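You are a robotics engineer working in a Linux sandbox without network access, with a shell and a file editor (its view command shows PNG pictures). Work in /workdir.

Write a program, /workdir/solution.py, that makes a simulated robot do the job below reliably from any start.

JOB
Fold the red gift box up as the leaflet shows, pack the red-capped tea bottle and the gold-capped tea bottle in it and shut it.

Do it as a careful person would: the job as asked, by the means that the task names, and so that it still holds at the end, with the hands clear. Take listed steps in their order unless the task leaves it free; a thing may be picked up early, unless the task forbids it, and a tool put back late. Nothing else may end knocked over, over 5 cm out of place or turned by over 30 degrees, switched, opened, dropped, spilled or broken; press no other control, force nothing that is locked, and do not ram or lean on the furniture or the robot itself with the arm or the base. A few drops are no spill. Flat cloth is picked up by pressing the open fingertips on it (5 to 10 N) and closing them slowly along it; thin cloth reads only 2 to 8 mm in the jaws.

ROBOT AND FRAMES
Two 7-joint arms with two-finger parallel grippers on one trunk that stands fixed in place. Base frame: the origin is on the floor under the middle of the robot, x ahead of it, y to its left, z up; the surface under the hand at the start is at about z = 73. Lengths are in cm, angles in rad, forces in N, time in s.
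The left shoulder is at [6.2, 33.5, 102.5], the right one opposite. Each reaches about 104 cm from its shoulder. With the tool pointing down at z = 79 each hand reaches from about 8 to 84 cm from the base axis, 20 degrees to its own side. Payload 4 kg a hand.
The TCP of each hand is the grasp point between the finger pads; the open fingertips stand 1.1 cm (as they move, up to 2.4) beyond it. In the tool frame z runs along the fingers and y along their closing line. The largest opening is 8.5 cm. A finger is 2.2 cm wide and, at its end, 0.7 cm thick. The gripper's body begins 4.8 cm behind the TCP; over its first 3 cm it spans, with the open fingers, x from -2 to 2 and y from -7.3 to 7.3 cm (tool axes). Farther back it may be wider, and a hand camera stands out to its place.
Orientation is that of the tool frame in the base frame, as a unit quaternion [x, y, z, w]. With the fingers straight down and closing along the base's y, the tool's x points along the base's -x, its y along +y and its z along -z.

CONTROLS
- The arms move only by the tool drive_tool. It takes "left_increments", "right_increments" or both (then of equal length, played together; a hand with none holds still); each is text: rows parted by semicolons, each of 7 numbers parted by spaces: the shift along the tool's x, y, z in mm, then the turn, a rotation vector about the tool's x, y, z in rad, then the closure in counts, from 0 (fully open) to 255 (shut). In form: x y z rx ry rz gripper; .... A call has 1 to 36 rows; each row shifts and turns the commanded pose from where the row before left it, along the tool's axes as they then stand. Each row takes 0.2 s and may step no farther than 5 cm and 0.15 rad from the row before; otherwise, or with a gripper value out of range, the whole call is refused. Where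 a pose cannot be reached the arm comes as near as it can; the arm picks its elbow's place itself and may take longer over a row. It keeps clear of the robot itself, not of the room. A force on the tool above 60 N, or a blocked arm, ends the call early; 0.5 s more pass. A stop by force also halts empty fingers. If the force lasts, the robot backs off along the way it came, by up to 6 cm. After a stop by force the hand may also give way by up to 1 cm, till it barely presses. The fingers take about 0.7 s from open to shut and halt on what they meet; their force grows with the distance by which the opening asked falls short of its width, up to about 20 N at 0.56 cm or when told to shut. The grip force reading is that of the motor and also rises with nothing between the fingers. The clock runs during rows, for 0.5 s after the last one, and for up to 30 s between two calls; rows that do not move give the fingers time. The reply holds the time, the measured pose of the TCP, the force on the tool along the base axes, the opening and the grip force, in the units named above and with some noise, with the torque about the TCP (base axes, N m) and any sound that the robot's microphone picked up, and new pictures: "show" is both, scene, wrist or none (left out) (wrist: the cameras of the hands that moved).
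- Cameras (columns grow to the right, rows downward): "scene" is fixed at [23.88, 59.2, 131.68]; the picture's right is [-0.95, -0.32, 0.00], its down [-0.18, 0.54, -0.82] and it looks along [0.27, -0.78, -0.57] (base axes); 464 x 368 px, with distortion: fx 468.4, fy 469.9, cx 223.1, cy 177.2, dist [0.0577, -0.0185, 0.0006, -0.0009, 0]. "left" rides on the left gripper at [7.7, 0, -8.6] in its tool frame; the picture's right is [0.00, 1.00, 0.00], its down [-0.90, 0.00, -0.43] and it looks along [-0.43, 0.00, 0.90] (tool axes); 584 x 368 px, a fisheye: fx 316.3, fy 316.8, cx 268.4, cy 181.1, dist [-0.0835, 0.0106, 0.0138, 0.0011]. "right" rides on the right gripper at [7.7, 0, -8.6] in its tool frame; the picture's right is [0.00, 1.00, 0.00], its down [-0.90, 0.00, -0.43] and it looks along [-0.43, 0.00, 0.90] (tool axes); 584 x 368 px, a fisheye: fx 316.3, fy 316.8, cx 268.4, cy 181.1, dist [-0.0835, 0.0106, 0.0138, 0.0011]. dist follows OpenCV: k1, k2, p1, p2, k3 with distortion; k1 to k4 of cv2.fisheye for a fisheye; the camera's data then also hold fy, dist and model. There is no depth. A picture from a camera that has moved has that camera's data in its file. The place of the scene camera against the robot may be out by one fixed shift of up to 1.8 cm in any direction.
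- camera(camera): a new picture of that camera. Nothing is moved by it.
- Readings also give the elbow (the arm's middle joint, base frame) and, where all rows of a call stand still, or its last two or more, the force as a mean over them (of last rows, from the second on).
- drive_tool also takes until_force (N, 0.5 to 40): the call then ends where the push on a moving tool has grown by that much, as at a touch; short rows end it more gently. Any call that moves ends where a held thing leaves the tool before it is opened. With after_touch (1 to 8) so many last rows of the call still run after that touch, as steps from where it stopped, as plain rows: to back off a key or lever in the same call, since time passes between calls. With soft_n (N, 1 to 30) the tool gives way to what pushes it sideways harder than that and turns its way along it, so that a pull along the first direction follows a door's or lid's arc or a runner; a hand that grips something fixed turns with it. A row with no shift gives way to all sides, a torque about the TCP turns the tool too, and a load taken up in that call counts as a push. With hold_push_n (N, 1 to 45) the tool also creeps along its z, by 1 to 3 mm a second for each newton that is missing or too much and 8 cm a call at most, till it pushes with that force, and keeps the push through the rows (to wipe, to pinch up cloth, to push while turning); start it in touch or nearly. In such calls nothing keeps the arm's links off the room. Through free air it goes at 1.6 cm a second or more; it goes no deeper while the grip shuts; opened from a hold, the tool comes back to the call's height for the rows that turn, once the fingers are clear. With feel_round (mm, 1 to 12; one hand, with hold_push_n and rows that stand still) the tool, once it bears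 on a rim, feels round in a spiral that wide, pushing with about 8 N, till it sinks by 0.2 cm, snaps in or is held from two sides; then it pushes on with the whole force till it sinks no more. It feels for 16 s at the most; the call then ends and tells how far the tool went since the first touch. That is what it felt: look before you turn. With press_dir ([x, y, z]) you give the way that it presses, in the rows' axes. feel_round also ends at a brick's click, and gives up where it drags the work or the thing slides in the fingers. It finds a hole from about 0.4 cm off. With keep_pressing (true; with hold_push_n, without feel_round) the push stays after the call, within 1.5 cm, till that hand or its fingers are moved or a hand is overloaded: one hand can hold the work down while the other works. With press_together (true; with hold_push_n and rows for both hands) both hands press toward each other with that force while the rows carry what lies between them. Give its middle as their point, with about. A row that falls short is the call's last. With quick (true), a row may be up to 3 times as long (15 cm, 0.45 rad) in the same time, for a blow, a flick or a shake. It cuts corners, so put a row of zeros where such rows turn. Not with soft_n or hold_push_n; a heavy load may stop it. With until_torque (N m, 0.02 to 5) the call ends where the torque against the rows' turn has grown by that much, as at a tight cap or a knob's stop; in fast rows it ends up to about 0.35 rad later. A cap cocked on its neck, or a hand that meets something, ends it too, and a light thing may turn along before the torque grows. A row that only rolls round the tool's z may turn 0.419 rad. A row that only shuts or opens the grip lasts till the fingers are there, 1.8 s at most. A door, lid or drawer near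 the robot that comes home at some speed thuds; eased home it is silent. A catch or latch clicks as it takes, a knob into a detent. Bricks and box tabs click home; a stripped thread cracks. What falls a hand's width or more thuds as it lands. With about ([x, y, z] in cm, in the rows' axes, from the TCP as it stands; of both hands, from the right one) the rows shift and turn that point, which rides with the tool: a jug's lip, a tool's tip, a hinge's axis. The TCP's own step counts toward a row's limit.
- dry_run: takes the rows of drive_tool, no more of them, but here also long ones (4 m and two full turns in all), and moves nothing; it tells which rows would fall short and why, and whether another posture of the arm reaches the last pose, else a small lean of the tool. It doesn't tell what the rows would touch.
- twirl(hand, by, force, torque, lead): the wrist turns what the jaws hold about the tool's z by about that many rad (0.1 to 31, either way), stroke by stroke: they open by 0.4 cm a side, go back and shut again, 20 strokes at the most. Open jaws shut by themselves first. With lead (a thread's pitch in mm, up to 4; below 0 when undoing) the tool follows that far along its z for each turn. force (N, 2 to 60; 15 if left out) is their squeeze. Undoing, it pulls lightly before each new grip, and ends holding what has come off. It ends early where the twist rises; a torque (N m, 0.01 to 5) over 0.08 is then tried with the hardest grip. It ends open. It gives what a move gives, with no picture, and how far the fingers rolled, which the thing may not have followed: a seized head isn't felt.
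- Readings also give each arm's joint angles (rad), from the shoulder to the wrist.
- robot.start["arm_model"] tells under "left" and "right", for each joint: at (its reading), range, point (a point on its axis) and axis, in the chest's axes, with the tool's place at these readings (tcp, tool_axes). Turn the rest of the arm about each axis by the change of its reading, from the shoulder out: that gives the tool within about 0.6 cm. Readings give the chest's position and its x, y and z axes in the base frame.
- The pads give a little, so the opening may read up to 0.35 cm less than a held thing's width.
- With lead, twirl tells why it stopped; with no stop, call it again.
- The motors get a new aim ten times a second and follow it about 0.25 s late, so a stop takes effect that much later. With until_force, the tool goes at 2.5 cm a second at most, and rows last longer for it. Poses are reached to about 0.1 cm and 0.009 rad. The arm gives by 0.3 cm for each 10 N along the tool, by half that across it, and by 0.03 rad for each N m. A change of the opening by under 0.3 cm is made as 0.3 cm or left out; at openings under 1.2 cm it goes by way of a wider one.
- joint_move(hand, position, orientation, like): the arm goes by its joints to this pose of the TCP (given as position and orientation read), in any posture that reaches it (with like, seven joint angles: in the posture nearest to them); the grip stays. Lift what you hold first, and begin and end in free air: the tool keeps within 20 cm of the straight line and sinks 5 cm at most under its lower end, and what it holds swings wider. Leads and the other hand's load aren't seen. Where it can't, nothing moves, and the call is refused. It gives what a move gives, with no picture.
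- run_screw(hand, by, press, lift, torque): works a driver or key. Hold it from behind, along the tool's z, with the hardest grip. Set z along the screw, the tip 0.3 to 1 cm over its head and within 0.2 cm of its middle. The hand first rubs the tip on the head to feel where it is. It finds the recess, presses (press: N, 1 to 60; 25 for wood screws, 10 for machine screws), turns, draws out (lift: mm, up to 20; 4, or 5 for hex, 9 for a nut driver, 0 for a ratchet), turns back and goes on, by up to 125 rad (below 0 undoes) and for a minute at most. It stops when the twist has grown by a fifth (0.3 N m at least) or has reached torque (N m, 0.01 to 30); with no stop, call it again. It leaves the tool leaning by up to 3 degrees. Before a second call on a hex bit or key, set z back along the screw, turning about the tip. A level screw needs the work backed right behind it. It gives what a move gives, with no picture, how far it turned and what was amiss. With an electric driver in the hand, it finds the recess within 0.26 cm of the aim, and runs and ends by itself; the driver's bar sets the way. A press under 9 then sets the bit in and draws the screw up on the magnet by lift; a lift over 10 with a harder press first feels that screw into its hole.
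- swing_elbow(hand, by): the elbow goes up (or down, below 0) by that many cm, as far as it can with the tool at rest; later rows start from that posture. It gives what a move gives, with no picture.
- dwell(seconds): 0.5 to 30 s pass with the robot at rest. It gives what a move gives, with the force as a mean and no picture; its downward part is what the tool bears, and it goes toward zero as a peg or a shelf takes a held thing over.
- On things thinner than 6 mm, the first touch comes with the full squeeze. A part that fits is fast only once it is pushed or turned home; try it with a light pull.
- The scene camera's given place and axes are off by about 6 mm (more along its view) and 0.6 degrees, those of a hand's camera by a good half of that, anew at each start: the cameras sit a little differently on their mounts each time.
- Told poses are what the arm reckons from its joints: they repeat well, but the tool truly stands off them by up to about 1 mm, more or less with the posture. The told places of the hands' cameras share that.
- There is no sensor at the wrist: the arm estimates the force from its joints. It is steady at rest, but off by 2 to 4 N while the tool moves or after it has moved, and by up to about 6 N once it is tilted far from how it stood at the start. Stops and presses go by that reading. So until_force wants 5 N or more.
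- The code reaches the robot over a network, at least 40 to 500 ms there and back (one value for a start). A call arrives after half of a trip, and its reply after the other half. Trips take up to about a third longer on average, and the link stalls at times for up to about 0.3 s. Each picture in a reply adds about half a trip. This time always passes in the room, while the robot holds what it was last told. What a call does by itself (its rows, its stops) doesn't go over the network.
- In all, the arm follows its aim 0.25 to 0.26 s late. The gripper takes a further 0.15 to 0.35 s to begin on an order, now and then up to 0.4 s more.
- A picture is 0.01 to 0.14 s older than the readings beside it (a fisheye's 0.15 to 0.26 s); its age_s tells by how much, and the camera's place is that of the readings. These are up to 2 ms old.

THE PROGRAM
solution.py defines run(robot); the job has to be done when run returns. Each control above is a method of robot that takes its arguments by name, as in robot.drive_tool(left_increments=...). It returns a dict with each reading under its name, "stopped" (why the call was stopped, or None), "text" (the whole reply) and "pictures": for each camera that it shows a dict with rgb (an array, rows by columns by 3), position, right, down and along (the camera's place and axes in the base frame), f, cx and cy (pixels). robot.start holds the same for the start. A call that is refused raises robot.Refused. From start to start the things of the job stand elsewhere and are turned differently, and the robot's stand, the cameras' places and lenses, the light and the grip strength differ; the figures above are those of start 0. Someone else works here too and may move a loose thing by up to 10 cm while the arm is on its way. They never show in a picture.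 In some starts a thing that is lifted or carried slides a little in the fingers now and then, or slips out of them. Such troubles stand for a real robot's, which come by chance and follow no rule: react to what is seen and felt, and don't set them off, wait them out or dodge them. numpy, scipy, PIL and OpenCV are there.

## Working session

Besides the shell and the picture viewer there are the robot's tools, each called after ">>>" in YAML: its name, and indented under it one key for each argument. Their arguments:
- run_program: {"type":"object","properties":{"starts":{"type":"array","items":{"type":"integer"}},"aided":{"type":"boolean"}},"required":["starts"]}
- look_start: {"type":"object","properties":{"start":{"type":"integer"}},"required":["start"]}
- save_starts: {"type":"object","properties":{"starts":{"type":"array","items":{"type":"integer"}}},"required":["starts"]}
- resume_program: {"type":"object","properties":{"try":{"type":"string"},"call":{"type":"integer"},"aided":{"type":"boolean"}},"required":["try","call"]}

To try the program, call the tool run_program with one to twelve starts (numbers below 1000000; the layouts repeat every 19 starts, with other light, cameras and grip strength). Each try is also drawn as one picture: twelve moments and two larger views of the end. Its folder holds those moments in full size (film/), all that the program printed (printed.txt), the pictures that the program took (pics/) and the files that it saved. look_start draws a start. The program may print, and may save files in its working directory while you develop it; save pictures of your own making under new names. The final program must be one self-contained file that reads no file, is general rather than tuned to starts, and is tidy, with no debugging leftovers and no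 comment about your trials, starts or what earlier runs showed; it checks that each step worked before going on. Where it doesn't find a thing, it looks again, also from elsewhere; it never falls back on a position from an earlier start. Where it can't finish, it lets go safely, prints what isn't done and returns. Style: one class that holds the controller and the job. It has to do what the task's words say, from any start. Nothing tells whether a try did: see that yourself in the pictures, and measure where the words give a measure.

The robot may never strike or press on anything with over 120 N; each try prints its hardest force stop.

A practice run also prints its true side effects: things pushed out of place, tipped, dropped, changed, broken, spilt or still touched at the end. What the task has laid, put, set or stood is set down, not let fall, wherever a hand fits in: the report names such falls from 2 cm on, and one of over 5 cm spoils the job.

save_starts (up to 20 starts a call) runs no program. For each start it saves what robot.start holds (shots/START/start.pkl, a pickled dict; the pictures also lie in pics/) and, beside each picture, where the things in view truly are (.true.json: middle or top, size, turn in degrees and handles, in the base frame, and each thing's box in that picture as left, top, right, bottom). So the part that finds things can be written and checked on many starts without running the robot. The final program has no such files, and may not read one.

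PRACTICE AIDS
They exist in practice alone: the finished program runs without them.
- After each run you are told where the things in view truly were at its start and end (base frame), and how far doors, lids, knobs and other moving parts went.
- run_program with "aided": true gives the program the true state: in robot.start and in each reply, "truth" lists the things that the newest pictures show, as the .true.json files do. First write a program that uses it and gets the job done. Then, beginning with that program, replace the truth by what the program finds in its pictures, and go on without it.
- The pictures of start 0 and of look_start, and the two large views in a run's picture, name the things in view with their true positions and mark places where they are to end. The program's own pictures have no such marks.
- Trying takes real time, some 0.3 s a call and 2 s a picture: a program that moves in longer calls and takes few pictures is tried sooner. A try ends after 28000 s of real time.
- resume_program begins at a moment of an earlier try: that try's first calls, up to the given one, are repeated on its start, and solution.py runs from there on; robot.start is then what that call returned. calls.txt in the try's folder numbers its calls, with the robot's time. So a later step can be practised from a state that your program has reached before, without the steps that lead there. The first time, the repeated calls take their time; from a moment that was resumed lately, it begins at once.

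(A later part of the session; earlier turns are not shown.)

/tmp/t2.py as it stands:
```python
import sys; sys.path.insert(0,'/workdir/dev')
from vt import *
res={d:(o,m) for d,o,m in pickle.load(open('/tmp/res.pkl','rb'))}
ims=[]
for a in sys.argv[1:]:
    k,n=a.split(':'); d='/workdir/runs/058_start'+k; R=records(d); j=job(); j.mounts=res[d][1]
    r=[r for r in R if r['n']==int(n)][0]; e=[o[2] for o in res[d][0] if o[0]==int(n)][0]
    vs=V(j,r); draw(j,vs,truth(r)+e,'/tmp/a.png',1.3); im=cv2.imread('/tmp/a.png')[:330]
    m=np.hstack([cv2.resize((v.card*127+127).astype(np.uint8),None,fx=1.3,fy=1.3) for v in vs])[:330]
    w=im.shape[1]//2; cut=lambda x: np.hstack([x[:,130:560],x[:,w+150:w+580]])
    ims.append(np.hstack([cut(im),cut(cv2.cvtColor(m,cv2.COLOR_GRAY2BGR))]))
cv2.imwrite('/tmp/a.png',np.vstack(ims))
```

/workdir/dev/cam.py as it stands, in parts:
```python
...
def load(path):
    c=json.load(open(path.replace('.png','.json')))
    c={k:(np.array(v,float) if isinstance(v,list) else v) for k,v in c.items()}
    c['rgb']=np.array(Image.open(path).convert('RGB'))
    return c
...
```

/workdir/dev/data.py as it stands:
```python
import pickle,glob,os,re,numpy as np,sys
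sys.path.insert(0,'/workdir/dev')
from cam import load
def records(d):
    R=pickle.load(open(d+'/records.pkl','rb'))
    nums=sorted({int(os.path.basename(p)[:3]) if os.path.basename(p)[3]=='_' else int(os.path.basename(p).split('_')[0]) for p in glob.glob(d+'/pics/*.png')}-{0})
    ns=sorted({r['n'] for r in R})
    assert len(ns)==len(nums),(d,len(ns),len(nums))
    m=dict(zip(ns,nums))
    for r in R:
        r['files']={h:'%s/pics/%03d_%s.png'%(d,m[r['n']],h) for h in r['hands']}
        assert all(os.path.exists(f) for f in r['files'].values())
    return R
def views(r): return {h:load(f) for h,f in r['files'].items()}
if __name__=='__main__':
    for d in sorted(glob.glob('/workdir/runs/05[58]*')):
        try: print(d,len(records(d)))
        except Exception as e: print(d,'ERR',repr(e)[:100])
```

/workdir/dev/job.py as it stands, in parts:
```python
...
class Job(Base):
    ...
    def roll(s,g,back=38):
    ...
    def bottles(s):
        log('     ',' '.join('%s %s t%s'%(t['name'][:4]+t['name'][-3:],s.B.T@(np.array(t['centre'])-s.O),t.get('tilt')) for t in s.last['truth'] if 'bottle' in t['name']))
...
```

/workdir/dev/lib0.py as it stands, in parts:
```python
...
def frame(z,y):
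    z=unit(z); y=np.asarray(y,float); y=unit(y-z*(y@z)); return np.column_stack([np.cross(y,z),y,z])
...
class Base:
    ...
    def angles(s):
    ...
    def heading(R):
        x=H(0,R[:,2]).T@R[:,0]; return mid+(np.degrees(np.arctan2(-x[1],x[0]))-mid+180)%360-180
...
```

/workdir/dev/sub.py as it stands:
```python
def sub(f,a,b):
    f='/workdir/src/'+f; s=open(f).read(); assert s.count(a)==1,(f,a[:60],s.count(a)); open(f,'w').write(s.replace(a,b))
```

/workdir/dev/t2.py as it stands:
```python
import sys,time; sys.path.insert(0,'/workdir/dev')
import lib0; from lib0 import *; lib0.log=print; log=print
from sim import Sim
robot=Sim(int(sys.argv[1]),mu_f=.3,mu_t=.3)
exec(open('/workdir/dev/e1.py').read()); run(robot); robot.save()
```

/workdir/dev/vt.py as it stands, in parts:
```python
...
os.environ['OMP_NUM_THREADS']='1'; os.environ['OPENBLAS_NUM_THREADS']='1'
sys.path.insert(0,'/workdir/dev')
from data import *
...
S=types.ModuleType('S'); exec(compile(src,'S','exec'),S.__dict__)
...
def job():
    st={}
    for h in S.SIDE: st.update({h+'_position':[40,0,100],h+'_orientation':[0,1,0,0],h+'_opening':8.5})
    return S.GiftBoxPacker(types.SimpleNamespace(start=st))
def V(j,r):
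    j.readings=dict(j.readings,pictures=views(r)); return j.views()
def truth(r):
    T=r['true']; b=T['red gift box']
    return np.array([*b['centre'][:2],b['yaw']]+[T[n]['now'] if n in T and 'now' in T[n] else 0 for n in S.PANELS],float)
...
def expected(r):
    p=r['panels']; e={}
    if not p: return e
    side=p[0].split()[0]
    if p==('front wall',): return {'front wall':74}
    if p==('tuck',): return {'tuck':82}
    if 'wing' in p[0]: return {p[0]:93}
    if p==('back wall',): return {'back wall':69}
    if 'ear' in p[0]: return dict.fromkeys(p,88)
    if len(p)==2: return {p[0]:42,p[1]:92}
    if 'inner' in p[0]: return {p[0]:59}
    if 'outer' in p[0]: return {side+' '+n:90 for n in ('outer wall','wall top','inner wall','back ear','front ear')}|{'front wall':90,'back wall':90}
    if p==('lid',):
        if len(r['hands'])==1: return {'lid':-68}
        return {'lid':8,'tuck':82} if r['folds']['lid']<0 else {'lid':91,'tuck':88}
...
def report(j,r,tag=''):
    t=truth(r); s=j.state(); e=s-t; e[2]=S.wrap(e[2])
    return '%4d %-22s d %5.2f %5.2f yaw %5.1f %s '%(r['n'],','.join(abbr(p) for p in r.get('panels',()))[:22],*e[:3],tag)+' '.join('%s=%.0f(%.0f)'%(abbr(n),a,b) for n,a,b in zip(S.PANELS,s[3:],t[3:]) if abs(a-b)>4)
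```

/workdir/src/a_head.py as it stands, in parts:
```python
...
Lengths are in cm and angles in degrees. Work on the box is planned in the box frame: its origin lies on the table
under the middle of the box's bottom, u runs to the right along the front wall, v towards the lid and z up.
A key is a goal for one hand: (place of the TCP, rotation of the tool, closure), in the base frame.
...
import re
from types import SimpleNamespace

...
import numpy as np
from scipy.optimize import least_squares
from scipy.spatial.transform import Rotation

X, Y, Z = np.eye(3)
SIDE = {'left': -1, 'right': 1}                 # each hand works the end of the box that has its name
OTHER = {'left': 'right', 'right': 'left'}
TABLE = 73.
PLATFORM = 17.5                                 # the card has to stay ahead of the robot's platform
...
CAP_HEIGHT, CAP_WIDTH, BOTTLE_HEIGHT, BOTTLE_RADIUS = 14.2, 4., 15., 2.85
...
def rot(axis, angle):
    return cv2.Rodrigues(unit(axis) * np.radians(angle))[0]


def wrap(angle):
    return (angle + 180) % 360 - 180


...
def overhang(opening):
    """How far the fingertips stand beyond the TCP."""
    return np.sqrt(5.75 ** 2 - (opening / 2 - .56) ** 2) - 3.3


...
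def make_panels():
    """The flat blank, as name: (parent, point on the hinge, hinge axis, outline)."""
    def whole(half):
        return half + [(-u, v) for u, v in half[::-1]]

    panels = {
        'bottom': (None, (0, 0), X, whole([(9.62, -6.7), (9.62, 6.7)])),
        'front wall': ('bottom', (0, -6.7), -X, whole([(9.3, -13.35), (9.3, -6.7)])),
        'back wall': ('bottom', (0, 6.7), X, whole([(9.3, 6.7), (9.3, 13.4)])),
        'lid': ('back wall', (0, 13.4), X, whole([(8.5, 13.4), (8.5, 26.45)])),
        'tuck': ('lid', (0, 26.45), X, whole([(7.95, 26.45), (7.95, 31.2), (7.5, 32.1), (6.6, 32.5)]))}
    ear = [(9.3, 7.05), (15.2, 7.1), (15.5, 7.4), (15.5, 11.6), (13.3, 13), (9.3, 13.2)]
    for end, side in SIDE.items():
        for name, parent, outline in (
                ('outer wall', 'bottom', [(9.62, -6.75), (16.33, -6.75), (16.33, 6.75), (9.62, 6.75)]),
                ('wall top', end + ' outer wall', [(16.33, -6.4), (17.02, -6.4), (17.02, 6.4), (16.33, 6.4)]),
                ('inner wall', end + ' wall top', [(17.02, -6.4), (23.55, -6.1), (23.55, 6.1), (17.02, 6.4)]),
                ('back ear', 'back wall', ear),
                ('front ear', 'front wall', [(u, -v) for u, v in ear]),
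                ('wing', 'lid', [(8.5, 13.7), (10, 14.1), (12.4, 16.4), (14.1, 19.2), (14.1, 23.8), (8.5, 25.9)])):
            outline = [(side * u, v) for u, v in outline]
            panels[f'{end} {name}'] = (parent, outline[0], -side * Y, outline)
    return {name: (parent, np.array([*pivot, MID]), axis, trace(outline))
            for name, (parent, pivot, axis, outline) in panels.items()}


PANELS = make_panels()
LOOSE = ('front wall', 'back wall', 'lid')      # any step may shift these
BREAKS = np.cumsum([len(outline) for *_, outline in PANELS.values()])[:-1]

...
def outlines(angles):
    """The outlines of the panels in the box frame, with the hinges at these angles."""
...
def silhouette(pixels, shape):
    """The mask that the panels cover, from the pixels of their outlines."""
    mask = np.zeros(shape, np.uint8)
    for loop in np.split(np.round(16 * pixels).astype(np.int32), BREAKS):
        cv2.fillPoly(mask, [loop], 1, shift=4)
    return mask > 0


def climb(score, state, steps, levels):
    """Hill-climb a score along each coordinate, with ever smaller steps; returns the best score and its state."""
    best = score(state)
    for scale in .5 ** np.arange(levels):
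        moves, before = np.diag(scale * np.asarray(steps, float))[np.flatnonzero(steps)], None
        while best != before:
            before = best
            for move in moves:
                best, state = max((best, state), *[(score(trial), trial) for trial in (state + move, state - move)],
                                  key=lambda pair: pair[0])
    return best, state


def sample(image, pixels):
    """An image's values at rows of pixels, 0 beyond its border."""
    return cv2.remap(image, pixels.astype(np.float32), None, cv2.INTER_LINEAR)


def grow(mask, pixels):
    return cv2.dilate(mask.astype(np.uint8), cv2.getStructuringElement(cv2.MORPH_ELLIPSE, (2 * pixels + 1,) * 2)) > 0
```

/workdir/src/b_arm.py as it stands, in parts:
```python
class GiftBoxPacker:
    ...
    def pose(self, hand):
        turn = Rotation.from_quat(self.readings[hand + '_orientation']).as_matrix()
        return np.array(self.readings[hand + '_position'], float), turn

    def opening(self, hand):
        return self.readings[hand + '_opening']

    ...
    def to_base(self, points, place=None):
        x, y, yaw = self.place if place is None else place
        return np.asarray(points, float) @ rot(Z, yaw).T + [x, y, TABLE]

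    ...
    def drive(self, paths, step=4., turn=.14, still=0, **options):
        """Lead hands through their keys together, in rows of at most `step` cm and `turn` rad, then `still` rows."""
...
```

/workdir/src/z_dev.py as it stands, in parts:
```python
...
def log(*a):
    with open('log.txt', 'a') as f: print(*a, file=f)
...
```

View /tmp/a.png

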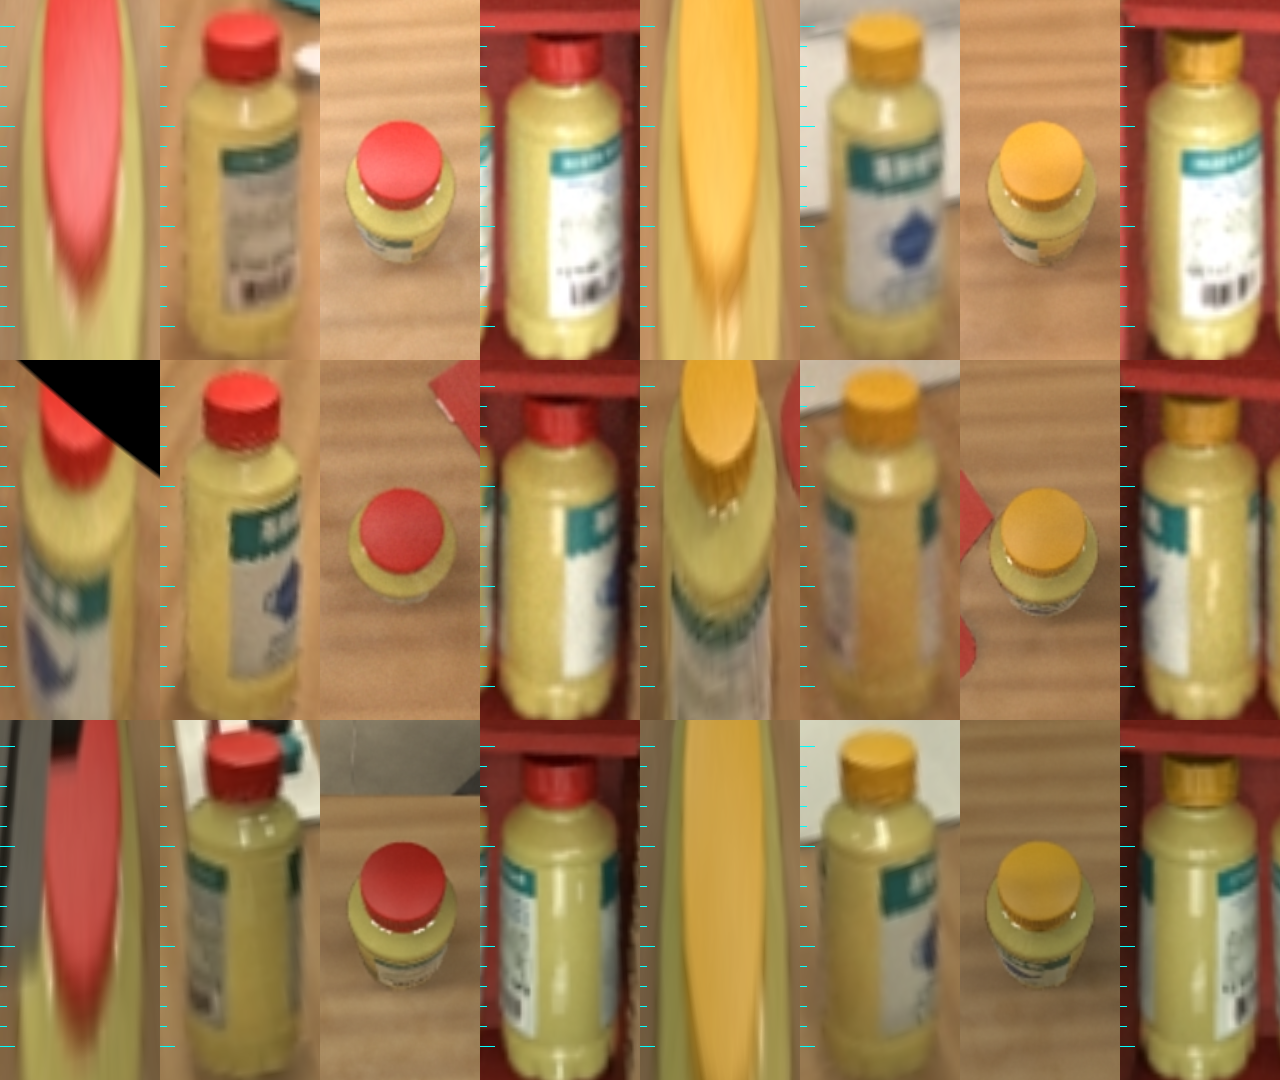

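```bash
cd /workdir; python3 - <<'E'
import sys; sys.path.insert(0,'dev')
from sub import sub
sub('a_head.py',"LOOSE = ('front wall', 'back wall', 'lid')      # any step may shift these\n","")
sub('a_head.py','''from scipy.optimize''','''from scipy.ndimage import distance_transform_edt, map_coordinates
from scipy.optimize''')
s=open('src/a_head.py').read()
s=s[:s.index('def sample(')]+'''def sample(image, pixels):
    """An image's values at pixels, 0 beyond its border."""
    return map_coordinates(image, [pixels[..., 1], pixels[..., 0]], output=float, order=1)


def ramp(values, zero, one):
    return np.clip((values - zero) / (one - zero), 0, 1)


def grid(*axes):
    """All combinations of the values along the axes."""
    return np.stack(np.meshgrid(*axes, indexing='ij'), axis=-1).astype(float)


def rings(*sections):
    """Points round an upright bottle, from its middle, and their normals; a section is (radius, height, slope)."""
    turns = Rotation.from_rotvec(np.outer(np.linspace(0, 2 * np.pi, 12, endpoint=False), Z))
    return (np.vstack([turns.apply([radius, 0, height - BOTTLE_HEIGHT / 2]) for radius, height, _ in sections]),
            np.vstack([turns.apply(rot(Y, -slope) @ X) for *_, slope in sections]))


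CAP = rings((1.8, 15, 90), (1.9, 13.6, 0))
TEA = rings((2.3, 12.2, 45), (2.7, 11.3, 25), (2.6, 1, 0))
CELLS = grid(np.arange(10, 100, .5), np.arange(-70, 70, .5), [TABLE])[:, :, 0]


'''
open('src/a_head.py','w').write(s)
E
cat > src/c_see.py <<'E'
    # ------------------------------------------------------------------ pictures

    def views(self):
        """The newest pictures, with maps of what their pixels show; `card` is -1 off the card and 0 where unsure."""
        views = []
        for hand, picture in self.readings['pictures'].items():
            view = SimpleNamespace(hand=hand, lens=picture, position=np.array(picture['position'], float),
                                   axes=np.array([picture[axis] for axis in ('right', 'down', 'along')], float))
            red, green, blue = cv2.split(cv2.GaussianBlur(np.asarray(picture['rgb'], np.float32), (0, 0), .7) + 1)
            card = (np.maximum(green, blue) < .56 * red) & (red > 35)
            hidden = cv2.dilate((~card & (red < 66)).astype(np.uint8), np.ones((5, 5))) & ~card | self.fingertips(view)
            view.known = 1. - hidden
            view.card, view.redness = view.known * (2. * card - 1), red - 1.35 * green
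            view.small = cv2.resize(view.card, None, fx=.5, fy=.5, interpolation=cv2.INTER_AREA)
            middle = self.project(view, CELLS[60:110:2, 50:230:2])
            greener, bluer = (hue - np.median(sample(hue, middle)[sample(view.card, middle) < -.9])
                              for hue in (np.log(green / red), np.log(blue / green)))
            view.colours = {'red': 1. * card, 'tea': ramp(greener, .03, .12) * ramp(bluer, -.03, -.14),
                            'gold': ramp(bluer, -.25, -.4) * ramp(np.abs(greener + .08), .24, .16),
                            'table': 1. * (np.abs(greener) < .1) * (np.abs(bluer) < .12)}
            views.append(view)
        return views

    def fingertips(self, view):
        """The mask of a camera's own fingertips, which are not black like the rest of the gripper."""
        (position, turn), opening = self.pose(view.hand), self.opening(view.hand)
        mask = np.zeros(np.shape(view.lens['rgb'])[:2], np.uint8)
        for side in (-1, 1):
            corners = grid([-1.3, 1.3], side * (opening / 2 + np.array([-.2, 1.5])), overhang(opening) + np.array([-5, .2]))
            pixels = self.project(view, position + corners.reshape(-1, 3) @ turn.T)
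            cv2.fillConvexPoly(mask, cv2.convexHull(pixels.astype(np.int32)), 1)
        return mask

    def project(self, view, points, mounts=None):
        """The pixels at which a fisheye view shows points of the base frame."""
        mount, lens = (mounts or self.mounts)[view.hand], view.lens
        axes = cv2.Rodrigues(mount[3:])[0] @ view.axes
        x, y, z = np.moveaxis((points - view.position) @ axes.T + mount[:3], -1, 0)
        radius = np.hypot(x, y) + 1e-9
        angle = np.minimum(np.arctan2(radius, z), 1.4)
        scale = angle * np.polyval([*lens['dist'][::-1], 1], angle ** 2) / radius
        return np.stack([lens['cx'] + lens['f'] * scale * x, lens['cy'] + lens['fy'] * scale * y], axis=-1)

    # ------------------------------------------------------------------ finding the box

    def state(self, angles=()):
        """The box's place and hinge angles in one array, with some of the angles replaced."""
        return np.array([*self.place, *{**self.folds, **dict(angles)}.values()], float)

    def model(self, state):
        return self.to_base(outlines(state[3:]), state[:3])

    def match(self, views, state):
        """How many more pixels of card than of other things the box's silhouette covers."""
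        points = self.model(state)
        return sum(4 * view.small[silhouette(self.project(view, points) / 2 - .25, view.small.shape)].sum()
                   for view in views)

    def fit_place(self, views, state):
        return climb(lambda state: self.match(views, state), state, [3, 3, 8] + [0] * len(PANELS), 4)

    def fit_hinges(self, views, start, names):
        """Scan the named hinges, then adjust them together with the box's place; hidden ones keep their angles."""
        def score(state):
            return self.match(views, state) - 4 * np.abs(state - start)[3:].sum()

        steps = np.array([1, 1, 3] + [8 * (name in names) for name in PANELS])
        state = self.fit_place(views, start)[1]
        for move in np.diag(steps)[3:][steps[3:] > 0]:
            state = max((state + count * move for count in range(-11, 12)), key=score)
        return climb(score, state, steps, 3)

    def find_edges(self, view, state, reach):
        """Which model points lie on the silhouette, their outward normals, and the card's edge along these."""
        pixels = self.project(view, self.model(state))
        along = np.vstack([np.roll(loop, -1, axis=0) - np.roll(loop, 1, axis=0) for loop in np.split(pixels, BREAKS)])
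        normals = along[:, ::-1] * [1, -1] / (np.linalg.norm(along, axis=1, keepdims=True) + 1e-9)
        mask = silhouette(pixels, view.card.shape).astype(np.uint8)
        outward = sample(mask, pixels - 2 * normals) - sample(mask, pixels + 2 * normals)
        normals *= np.sign(outward)[:, None]
        lines = pixels[:, None] + np.linspace(-reach, reach, 21)[:, None] * normals[:, None]
        card, redness = sample(view.card, lines), sample(view.redness, lines)
        inner, outer = redness[:, :1], redness[:, -1:]
        shifts = 2.1 * reach * (ramp(redness, outer, np.maximum(inner, outer + 1)).mean(axis=1) - .5)
        found = (np.abs(outward) > .9) & (card[:, 0] > .9) & (card[:, -1] < -.9)
        return found, normals[found], (pixels + shifts[:, None] * normals)[found]

    def refine(self, views, state, calibrate=False):
        """Fit the silhouette to the card's edges and take that state over; can also correct the cameras' mounts."""
        guess = np.concatenate([state, *self.mounts.values()])
        spread = np.concatenate([[2, 2, 5, 0], np.where(np.abs(state[4:]) > 10, 3., 0),
                                 np.tile(np.repeat([.35, .006], 3), 2) * calibrate])
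        scales = np.diag(spread)[spread > 0]

        def unpack(change):
            state, *mounts = np.split(guess + change @ scales, [-12, -6])
            return state, dict(zip(SIDE, mounts))

        def errors(change, edges):
            state, mounts = unpack(change)
            points = self.model(state)
            return np.concatenate([change] + [
                ((self.project(view, points[found], mounts) - pixels) * normals).sum(axis=1) / .8
                for view, (found, normals, pixels) in zip(views, edges)])

        change = np.zeros(len(scales))
        for reach in (9, 6, 3.5, 3.5):
            edges = [self.find_edges(view, state, reach) for view in views]
            change = least_squares(errors, change, args=(edges,), loss='soft_l1', max_nfev=6).x
            state, self.mounts = unpack(change)
        self.place, self.folds = state[:3], dict(zip(PANELS, state[3:]))

    def agreement(self, views):
        """The share of the box's visible silhouette that lies along an edge of the card."""
        points, on_edge, visible = self.model(self.state()), 0, 1
        for view in views:
            pixels = self.project(view, points)
            rim = distance_transform_edt(silhouette(pixels, view.card.shape))
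            on_edge += self.find_edges(view, self.state(), 3.5)[0].sum()
            visible += ((sample(rim, pixels) < 1.5) & (sample(view.known, pixels) > .9)).sum()
        return on_edge / visible

    def locate(self, views, expected):
        """Find the box's place and angles, starting both from the angles expected and from those that it had."""
        starts = [self.state(expected), self.state()] if expected else [self.state()]
        self.refine(views, max((self.fit_hinges(views, start, expected) for start in starts), key=first)[1])

    def search(self, views):
        """Find the box anywhere before the robot."""
        starts = grid([36, 52], [-12, 12], range(0, 360, 45)).reshape(-1, 3)
        self.refine(views, max((self.fit_place(views, np.array([*place, *self.folds.values()])) for place in starts),
                               key=first)[1])

    def check_unmoved(self, views):
        score, state = self.fit_place(views, self.state())
        shift = np.linalg.norm(self.model(state) - self.model(self.state()), axis=1).mean()
        return shift, score / max(self.match(views, self.state()), 1)

    # ------------------------------------------------------------------ finding the table and the bottles

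    def map_table(self, views):
        """Find the table's near edge, the leaflet's stand, and how much room there is round each cell of the table."""
        pixels = [self.project(view, CELLS) for view in views]
        card = np.array([sample(view.card, seen) for view, seen in zip(views, pixels)])
        bare = np.array([sample(view.colours['table'] * view.known, seen) for view, seen in zip(views, pixels)])
        x, y = CELLS[:, 0, 0], CELLS[0, :, 1]
        share = bare.sum(axis=0) @ (np.abs(y) < 45) / ((card < -.5).sum(axis=0) @ (np.abs(y) < 45) + 50)
        self.near = x[np.argmax(share > .45)]
        free = cv2.medianBlur((np.maximum(bare, card).max(axis=0) > .5).astype(np.uint8), 5)
        self.far = x[np.argmax((x > self.near + 30) & (free[:, np.abs(y) < 25].mean(axis=1) < .7) | (x == x[-1]))]
        for bottle in self.bottles.values():
            free[np.linalg.norm(CELLS[..., :2] - bottle[:2], axis=-1) < 5] = 1
        self.room = .5 * distance_transform_edt(free)

    def parking_spot(self, name):
        """A free spot for a bottle, to the side of where the box is worked on."""
        wanted = [63, 45 * np.sign(self.bottles[name][1])]
        cost = np.linalg.norm(CELLS[..., :2] - wanted, axis=-1) + 5 * np.maximum(8 - self.room, 0)
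        return CELLS.reshape(-1, 3)[cost.argmin(), :2]

    def bottle_scores(self, name, views, poses):
        """How well cap and tea fit a bottle at each of the poses: x and y of its middle, its tilt and its heading."""
        turns = Rotation.from_euler('yz', poses[:, 2:], degrees=True).as_matrix()
        middles = np.column_stack([poses[:, :2], TABLE + np.where(poses[:, 2], BOTTLE_RADIUS, BOTTLE_HEIGHT / 2)])
        scores = 1.
        for colour, part in ((name, CAP), ('tea', TEA)):
            offsets, normals = (vectors @ turns.transpose(0, 2, 1) for vectors in part)
            points, hits, weights = middles[:, None] + offsets, 0, 1
            for view in views:
                pixels, sight = self.project(view, points), view.position - points
                weight = ramp((sight * normals).sum(axis=-1) / np.linalg.norm(sight, axis=-1), 0, .7)
                weight *= sample(view.known, pixels)
                hits += (weight * sample(view.colours[colour], pixels)).sum(axis=1)
                weights += weight.sum(axis=1)
            scores *= hits / weights
        return scores

    def fit_bottle(self, name, views, centre, reach, lying):
        """The best score and pose of a bottle within reach of a centre, away from the other bottle."""
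        steps, headings = np.arange(-reach, reach + .1, 1.5 if lying else 1), range(0, 360 if lying else 1, 15)
        poses = grid(centre[0] + steps, centre[1] + steps, [90 * lying], headings).reshape(-1, 4)
        poses = poses[(poses[:, 0] > PLATFORM) & (poses[:, 0] < 90)]
        for other in self.bottles.keys() - {name}:
            poses = poses[np.linalg.norm(poses[:, :2] - self.bottles[other][:2], axis=1) > 4]
        scores = np.concatenate([self.bottle_scores(name, views, part) for part in np.array_split(poses, 16)])
        fine = np.linspace(-1.2, 1.2, 17)
        poses = poses[scores.argmax()] + grid(fine, fine, [0], 8 * fine[::2] if lying else [0]).reshape(-1, 4)
        scores = self.bottle_scores(name, views, poses)
        return scores.max(), poses[scores >= .97 * scores.max()].mean(axis=0)

    def take(self, keys):
        self.drive({hand: [key] for hand, key in keys.items()}, still=1, show='wrist')
        return self.views()

E
python3 - <<'E'
import sys; sys.path.insert(0,'/workdir/dev')
from sub import sub
sub('a_head.py','from types','from operator import itemgetter\nfrom types')
sub('a_head.py','key=lambda pair: pair[0]','key=SCORE')
sub('a_head.py','X, Y, Z = np.eye(3)\n','X, Y, Z = np.eye(3)\nSCORE = itemgetter(0)\n')
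s=open('/workdir/src/c_see.py').read().replace('key=first','key=SCORE'); open('/workdir/src/c_see.py','w').write(s)
s=open('/workdir/dev/vt.py').read()
s=s.replace('''    j.readings=dict(j.readings,pictures=views(r)); return j.views()
''','''    P=views(r); j.readings=dict(j.readings,pictures=P)
    d=os.path.dirname(os.path.dirname(next(iter(r['files'].values()))))
    if d not in LOGS: LOGS[d]={int(l[1:].split()[0]):l for l in open(d+'/log.txt') if l.startswith('[')}
    for h,c in P.items():
        T=np.array([c['right'],c['down'],c['along']]).T@np.array([[0,1,0],[-.9025,0,-.4308],[-.4308,0,.9025]])
        m=re.search(h[0].upper()+r'\\([^)]*\\) F\\([^)]*\\)( o[\\d.]+)?',LOGS[d][r['n']])
        o=float(m[1][2:]) if m[1] else 8.5 if (r['kind']=='bottle' and len(P)==1) or (r['kind']=='hover' and P[h]['rgb'][int(c['cy'])+45:int(c['cy'])+65,int(c['cx'])-28:int(c['cx'])+28].max(2).min()>55) else 0
        j.readings.update({h+'_position':c['position']-T@S.CAMERA,h+'_orientation':S.Rotation.from_matrix(T).as_quat(),h+'_opening':o})
    return j.views()
LOGS={}
''')
s=s.replace("return {'lid':-68}","return {'lid':-68,'front wall':90,'back wall':90}")
open('/workdir/dev/vt.py','w').write(s)
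E
cat > /tmp/t.py <<'E'
import sys; sys.path.insert(0,'/workdir/dev')
from vt import *
from multiprocessing import Pool
def one(d):
    R=records(d); j=job(); out=[]; hov=[]; t0=time.time()
    j.search(V(j,R[0])); first=report(j,R[0],'%.1fs'%(time.time()-t0))
    j.locate(V(j,R[1]),{})
    vs=V(j,R[0])+V(j,R[1])+V(j,R[2])+V(j,R[3])
    j.refine(vs,j.state(),True)
    vs=V(j,R[0])+V(j,R[1])+V(j,R[2])+V(j,R[3]); j.map_table(vs)
    for r in R[4:]:
        if r['kind']=='hover': hov.append((r['n'],*j.check_unmoved(V(j,r))))
        if r['kind']!='look': continue
        if np.linalg.norm((r['place']-j.place)[:2])>2: j.place=r['place'].copy()
        if len(r['hands'])==1: j.folds.update({'front wall':90,'back wall':90})
        vs=V(j,r); j.locate(vs,expected(r)); e=j.state()-truth(r); e[2]=S.wrap(e[2]); a=j.agreement(vs); out.append((r['n'],r['panels'],e,report(j,r,'a%.2f'%a),a))
    return d,out,j.mounts,first,hov,j.near,j.far
if __name__=='__main__':
    D=sorted(glob.glob('/workdir/runs/058*'))
    res=Pool(2).map(one,D); pickle.dump([r[:3] for r in res],open('/tmp/res.pkl','wb'))
    for d,out,m,first,hov,near,far in res:
        E=np.array([o[2] for o in out]); print(d[-7:],'max',np.abs(E[:,:3]).max(0),'first',first[28:],'near',near,'far',far,'agree min %.2f'%min(o[4] for o in out),'hover',['%d %.2f %.3f'%h for h in hov if h[1]>.5 or h[2]>1.03])
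        for n,p,e,t,a in out:
            idx=[3+i for i,k in enumerate(S.PANELS) if k in p and 'inner' not in k or k in ('front wall','back wall','lid','tuck',)]
            if np.abs(e[:2]).max()>.35 or abs(e[2])>1.5 or np.abs(e[idx]).max()>7 or a<.5: print('     ',t[:170])
E
time python3 /tmp/t.py
```

```text
_start0 max [0.13 0.22 0.72] first d  0.34  0.09 yaw  -0.2 2.0s  near 19.5 far 69.5 agree min 0.53 hover []
_start1 max [0.32 0.18 0.61] first d  0.33  0.16 yaw  -0.6 1.8s  near 25.0 far 74.5 agree min 0.64 hover []
start12 max [0.17 0.12 0.7 ] first d  0.18  0.17 yaw  -0.2 1.8s  near 25.0 far 75.5 agree min 0.69 hover []
start13 max [0.12 0.2  0.59] first d -0.02  0.12 yaw  -0.0 1.7s  near 35.0 far 85.5 agree min 0.70 hover []
start15 max [0.91 0.14 1.42] first d  0.30  0.20 yaw  -0.3 1.7s  near 35.0 far 85.0 agree min 0.32 hover ['310 1.13 1.025', '378 1.13 1.022']
        70 tuck                   d -0.04 -0.00 yaw   0.4 a0.72 tuck=0(73)
        88 Lwing                  d -0.00 -0.06 yaw  -0.2 a0.72 tuck=0(73)
       106 Rwing                  d -0.07 -0.08 yaw   0.4 a0.76 tuck=0(73)
       125 bwall                  d  0.03 -0.02 yaw   0.5 a0.64 tuck=0(74)
       135                        d -0.02 -0.05 yaw   0.1 a0.52 bwall=77(67) tuck=0(73) Lwing=115(93) Rwing=112(93)
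       152 Rbear,Rfear            d  0.01 -0.08 yaw   0.0 a0.54 bwall=75(65) tuck=0(73) Lwing=115(93) Rwing=115(93)
       169 Lbear,Lfear            d -0.07 -0.03 yaw   0.1 a0.57 bwall=77(67) tuck=0(73) Lfear=93(89) Lwing=118(93) Rfear=91(86) Rwing=123(93)
       187 Rin                    d -0.02 -0.01 yaw   0.5 a0.58 bwall=77(67) tuck=0(73) Lfear=94(89) Lwing=119(93) Rin=64(59) Rfear=92(87) Rwing=123(93)
       205 Rout,Rin               d -0.04  0.10 yaw   0.4 a0.56 bwall=77(67) tuck=0(73) Lfear=95(88) Lwing=120(93) Rin=102(92) Rfear=92(86) Rwing=123(93)
       219 lid                    d -0.05 -0.13 yaw   0.4 a0.76 tuck=0(73) Lfear=94(88) Rin=98(92) Rwing=123(93)
       249 Rout                   d  0.08 -0.07 yaw   0.1 a0.85 tuck=0(73) Lfear=94(87) Rwing=102(93)
       267 Lin                    d -0.01 -0.07 yaw  -0.1 a0.89 tuck=0(73) Lin=64(59) Lfear=94(87)
       285 Lout,Lin               d  0.09 -0.09 yaw   0.1 a0.88 tuck=0(73) Lfear=94(88)
       309 Lout                   d -0.91 -0.14 yaw  -1.4 a0.32 fwall=103(88) bwall=50(88) tuck=0(73) Lout=64(52) Ltop=-22(34) Lin=76(84) Lfear=94(88) Rbear=79(90) Rwing=103(93
       336 Lout                   d  0.03 -0.01 yaw   0.2 a0.84 tuck=0(73) Ltop=90(80) Lin=90(99) Rbear=85(90)
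       347                        d  0.03  0.01 yaw   0.1 a0.79 tuck=0(73) Ltop=90(80) Lin=90(99) Rbear=85(90)
       356                        d  0.04 -0.00 yaw   0.2 a0.83 tuck=0(73) Ltop=90(80) Lin=90(99) Rbear=85(90)
       368                        d  0.03  0.01 yaw   0.2 a0.76 tuck=0(73) Ltop=90(80) Lin=90(99) Rbear=84(90)
       377                        d  0.02  0.00 yaw   0.2 a0.84 tuck=0(73) Ltop=90(80) Lin=90(100) Rbear=84(90)
start16 max [0.1  0.12 0.59] first d -0.53  0.30 yaw  -1.0 1.6s  near 25.0 far 75.0 agree min 0.70 hover []
start17 max [0.1  0.12 0.5 ] first d  0.11  0.25 yaw   0.3 1.7s  near 30.0 far 80.0 agree min 0.67 hover ['190 0.52 1.008']
start18 max [0.21 0.09 0.91] first d  0.04  0.16 yaw   0.2 1.7s  near 30.0 far 80.0 agree min 0.66 hover []
_start3 max [0.16 0.12 0.73] first d  0.55  0.03 yaw  -0.0 1.6s  near 30.0 far 80.5 agree min 0.70 hover []
       430 lid                    d  0.07  0.08 yaw   0.5 a0.89 fwall=84(91) Ltop=90(80) Lin=90(100)
       448 lid                    d  0.10  0.10 yaw   0.2 a0.90 fwall=82(91) Ltop=90(80) Lin=90(100)
_start4 max [0.11 0.07 0.58] first d  0.25  0.27 yaw  -0.1 1.6s  near 30.0 far 80.5 agree min 0.69 hover []
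_start6 max [0.22 0.11 0.58] first d  0.13  0.25 yaw  -0.2 1.8s  near 25.0 far 75.0 agree min 0.68 hover []
_start7 max [0.19 0.1  0.57] first d -0.05  0.64 yaw  -0.1 1.8s  near 30.0 far 80.0 agree min 0.69 hover []
real	1m8.174s
user	2m11.012s
sys	0m1.114s
```

```bash
cd /workdir; python3 /tmp/t2.py 15:70 3:70 15:309
```

```text
(no output)
```

View /tmp/a.png

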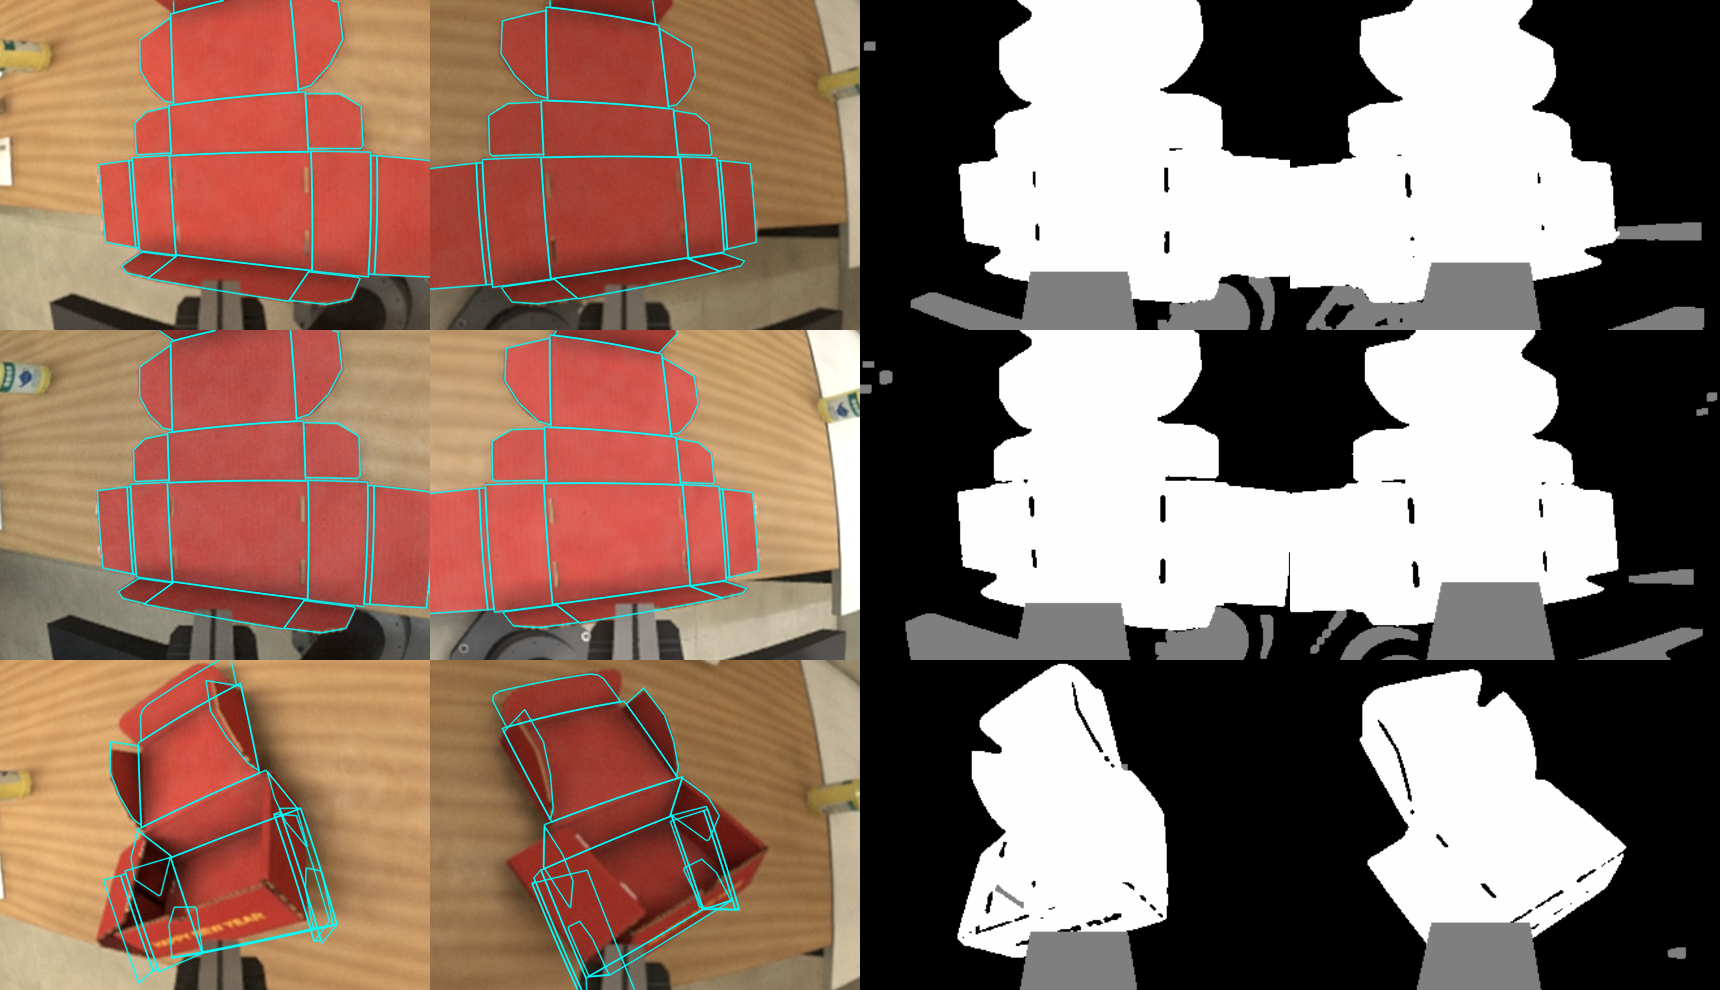

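```bash
cd /workdir; cat > /tmp/t4.py <<'E'
import sys; sys.path.insert(0,'/workdir/dev')
from vt import *
from multiprocessing import Pool
res={d:(o,m) for d,o,m in pickle.load(open('/tmp/res.pkl','rb'))}
def one(d):
    R=records(d); j=job(); j.mounts=res[d][1]; out=[]
    vs=V(j,R[0])+V(j,R[1])+V(j,R[2])+V(j,R[3]); tr=lambda r,n:np.array(r['true'][n+'-capped tea bottle']['centre'][:2])
    line='survey'
    for n in ('gold','red'):
        t0=time.time(); s,p=j.fit_bottle(n,vs,(55,0),55,False); j.bottles[n]=p; line+=' %.2f e%.2f'%(s,np.linalg.norm(p[:2]-tr(R[3],n)))
    line+=' %.1fs'%(time.time()-t0)
    j.map_table(vs); line+=' park %s %s | hover'%(j.parking_spot('gold'),j.parking_spot('red'))
    for r in R[6:]:
        if r['kind']=='bottle':
            n=r['name']; j.bottles={}; s,p=j.fit_bottle(n,V(j,r),tr(r,n)+[2.3,-3.3],12,False); s2,_=j.fit_bottle(n,V(j,r),tr(r,n)+[2.3,-3.3],12,True); line+=' %.2f/%.2f e%.2f'%(s,s2,np.linalg.norm(p[:2]-tr(r,n)))
    L=[r for r in R if r['kind']=='look' and not r['panels']][-4:]; j.bottles={}; line+='\n        box'
    for r,n in zip(L,('gold','gold','red','red')):
        vs=V(j,r); t0=time.time(); a=[j.fit_bottle(n,vs,(50,0),10,l) for l in (False,True)]; s,p=max(a,key=S.SCORE); j.bottles[n]=p
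        line+=' %.2f/%.2f e%.2f%s'%(a[0][0],a[1][0],np.linalg.norm(p[:2]-tr(r,n)),' h%.0f'%p[3] if p[2] else '')
    return d[-7:]+' '+line+' %.1fs'%(time.time()-t0)
if __name__=='__main__':
    for l in Pool(2).map(one,sorted(glob.glob('/workdir/runs/058*'))): print(l)
E
time python3 /tmp/t4.py
```

```text
_start0 survey 0.47 e0.23 0.53 e0.06 0.5s park [ 64.5 -48. ] [63. 45.] | hover 0.56/0.36 e0.15 0.62/0.56 e0.21 0.61/0.41 e0.21 0.59/0.39 e0.15
        box 0.59/0.08 e0.19 0.03/0.42 e0.04 h90 0.65/0.73 e4.39 h-3 0.20/0.64 e2.28 h284 0.2s
_start1 survey 0.49 e0.18 0.54 e0.32 0.6s park [ 63.  -42.5] [63. 45.] | hover 0.58/0.37 e0.15 0.56/0.39 e0.17 0.56/0.43 e0.15 0.58/0.39 e0.15
        box 0.46/0.18 e0.18 0.03/0.29 e0.76 h85 0.61/0.59 e0.20 0.23/0.60 e0.20 h92 0.2s
start12 survey 0.49 e0.21 0.59 e0.09 0.5s park [ 63. -43.] [63. 45.] | hover 0.57/0.37 e0.21 0.55/0.37 e0.15 0.48/0.38 e0.21 0.57/0.38 e0.21
        box 0.60/0.08 e0.18 0.02/0.34 e0.25 h84 0.65/0.48 e0.22 0.30/0.62 e2.47 h278 0.1s
start13 survey 0.47 e0.00 0.55 e0.46 0.6s park [ 63. -45.] [63. 45.] | hover 0.49/0.30 e0.15 0.60/0.42 e0.21 0.58/0.41 e0.34 0.61/0.37 e0.15
        box 0.57/0.06 e0.13 0.04/0.38 e0.21 h93 0.67/0.35 e0.07 0.39/0.67 e0.21 h91 0.2s
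start15 survey 0.43 e0.06 0.52 e0.07 0.6s park [ 63.  -42.5] [63. 45.] | hover 0.57/0.37 e0.17 0.57/0.37 e0.15 0.55/0.39 e0.22 0.57/0.39 e0.15
        box 0.61/0.10 e0.08 0.03/0.40 e0.35 h112 0.64/0.32 e0.13 0.22/0.63 e0.67 h110 0.1s
start16 survey 0.51 e0.09 0.58 e0.16 0.5s park [ 63. -45.] [63. 45.] | hover 0.55/0.36 e0.21 0.58/0.44 e0.15 0.56/0.36 e0.15 0.56/0.37 e0.15
        box 0.56/0.08 e0.12 0.05/0.38 e0.54 h93 0.66/0.40 e0.06 0.25/0.59 e2.45 h283 0.2s
start17 survey 0.50 e0.16 0.50 e0.07 0.5s park [ 63. -45.] [63. 45.] | hover 0.60/0.37 e0.00 0.58/0.39 e0.08 0.61/0.36 e0.15 0.60/0.38 e0.00
        box 0.60/0.09 e0.10 0.05/0.39 e0.39 h92 0.64/0.58 e0.02 0.27/0.58 e2.85 h124 0.2s
start18 survey 0.51 e0.50 0.55 e0.20 0.6s park [ 63. -45.] [63. 45.] | hover 0.56/0.36 e0.17 0.58/0.37 e0.30 0.54/0.41 e0.21 0.55/0.38 e0.15
        box 0.63/0.09 e0.09 0.03/0.35 e0.19 h92 0.67/0.34 e0.13 0.34/0.61 e2.19 h270 0.2s
_start3 survey 0.41 e0.09 0.55 e0.14 0.6s park [ 63.  -37.5] [65.5 44. ] | hover 0.58/0.46 e0.00 0.48/0.39 e0.30 0.42/0.43 e0.30 0.51/0.35 e0.08
        box 0.52/0.07 e0.06 0.04/0.31 e0.06 h92 0.59/0.35 e0.00 0.22/0.53 e0.46 h96 0.2s
_start4 survey 0.47 e0.23 0.56 e0.10 0.6s park [ 63.  -42.5] [63. 45.] | hover 0.54/0.37 e0.08 0.58/0.35 e0.00 0.57/0.41 e0.00 0.54/0.37 e0.17
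        box 0.59/0.08 e0.06 0.04/0.32 e0.19 h85 0.63/0.73 e7.94 h-0 0.31/0.60 e2.27 h266 0.2s
_start6 survey 0.40 e0.15 0.49 e0.10 0.6s park [ 63. -45.] [63. 45.] | hover 0.56/0.34 e0.15 0.54/0.38 e0.11 0.61/0.41 e0.15 0.57/0.37 e0.15
        box 0.56/0.17 e0.10 0.05/0.30 e0.57 h85 0.60/0.51 e0.10 0.19/0.58 e2.25 h95 0.2s
_start7 survey 0.35 e0.08 0.61 e0.09 0.6s park [ 63. -37.] [63. 45.] | hover 0.55/0.37 e0.17 0.55/0.39 e0.15 0.52/0.41 e0.30 0.58/0.40 e0.21
        box 0.59/0.08 e0.04 0.02/0.38 e0.08 h94 0.63/0.32 e0.04 0.28/0.67 e0.60 h90 0.2s
real	0m17.133s
user	0m32.353s
sys	0m0.935s
```

```bash
cd /workdir; cat > /tmp/t5.py <<'E'
import sys; sys.path.insert(0,'/workdir/dev')
from vt import *
res={d:(o,m) for d,o,m in pickle.load(open('/tmp/res.pkl','rb'))}
rows=[]
for k in (0,3,7,15):
    d='/workdir/runs/058_start%d'%k; R=records(d); j=job(); j.mounts=res[d][1]
    vs=V(j,R[0])+V(j,R[1])+V(j,R[2])+V(j,R[3])
    for n in ('gold','red'): j.bottles[n]=j.fit_bottle(n,vs,(55,0),55,False)[1]
    j.map_table(vs)
    ims=[cv2.remap(v.lens['rgb'],j.project(v,S.CELLS).astype(np.float32),None,1) for v in vs[-2:]]
    room=np.dstack([np.clip(j.room*25,0,255).astype(np.uint8)]*3); room[j.room==0]=(0,0,160)
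    for n in j.bottles:
        p=j.parking_spot(n); cv2.circle(room,(int((p[1]+70)*2),int((p[0]-10)*2)),6,(255,0,0))
    rows.append(np.hstack([i[::-1,::-1] for i in ims+[room]]))
cv2.imwrite('/tmp/a.png',cv2.resize(np.vstack(rows)[...,::-1],None,fx=1.5,fy=1.5))
E
python3 /tmp/t5.py
```

```text
(no output)
```

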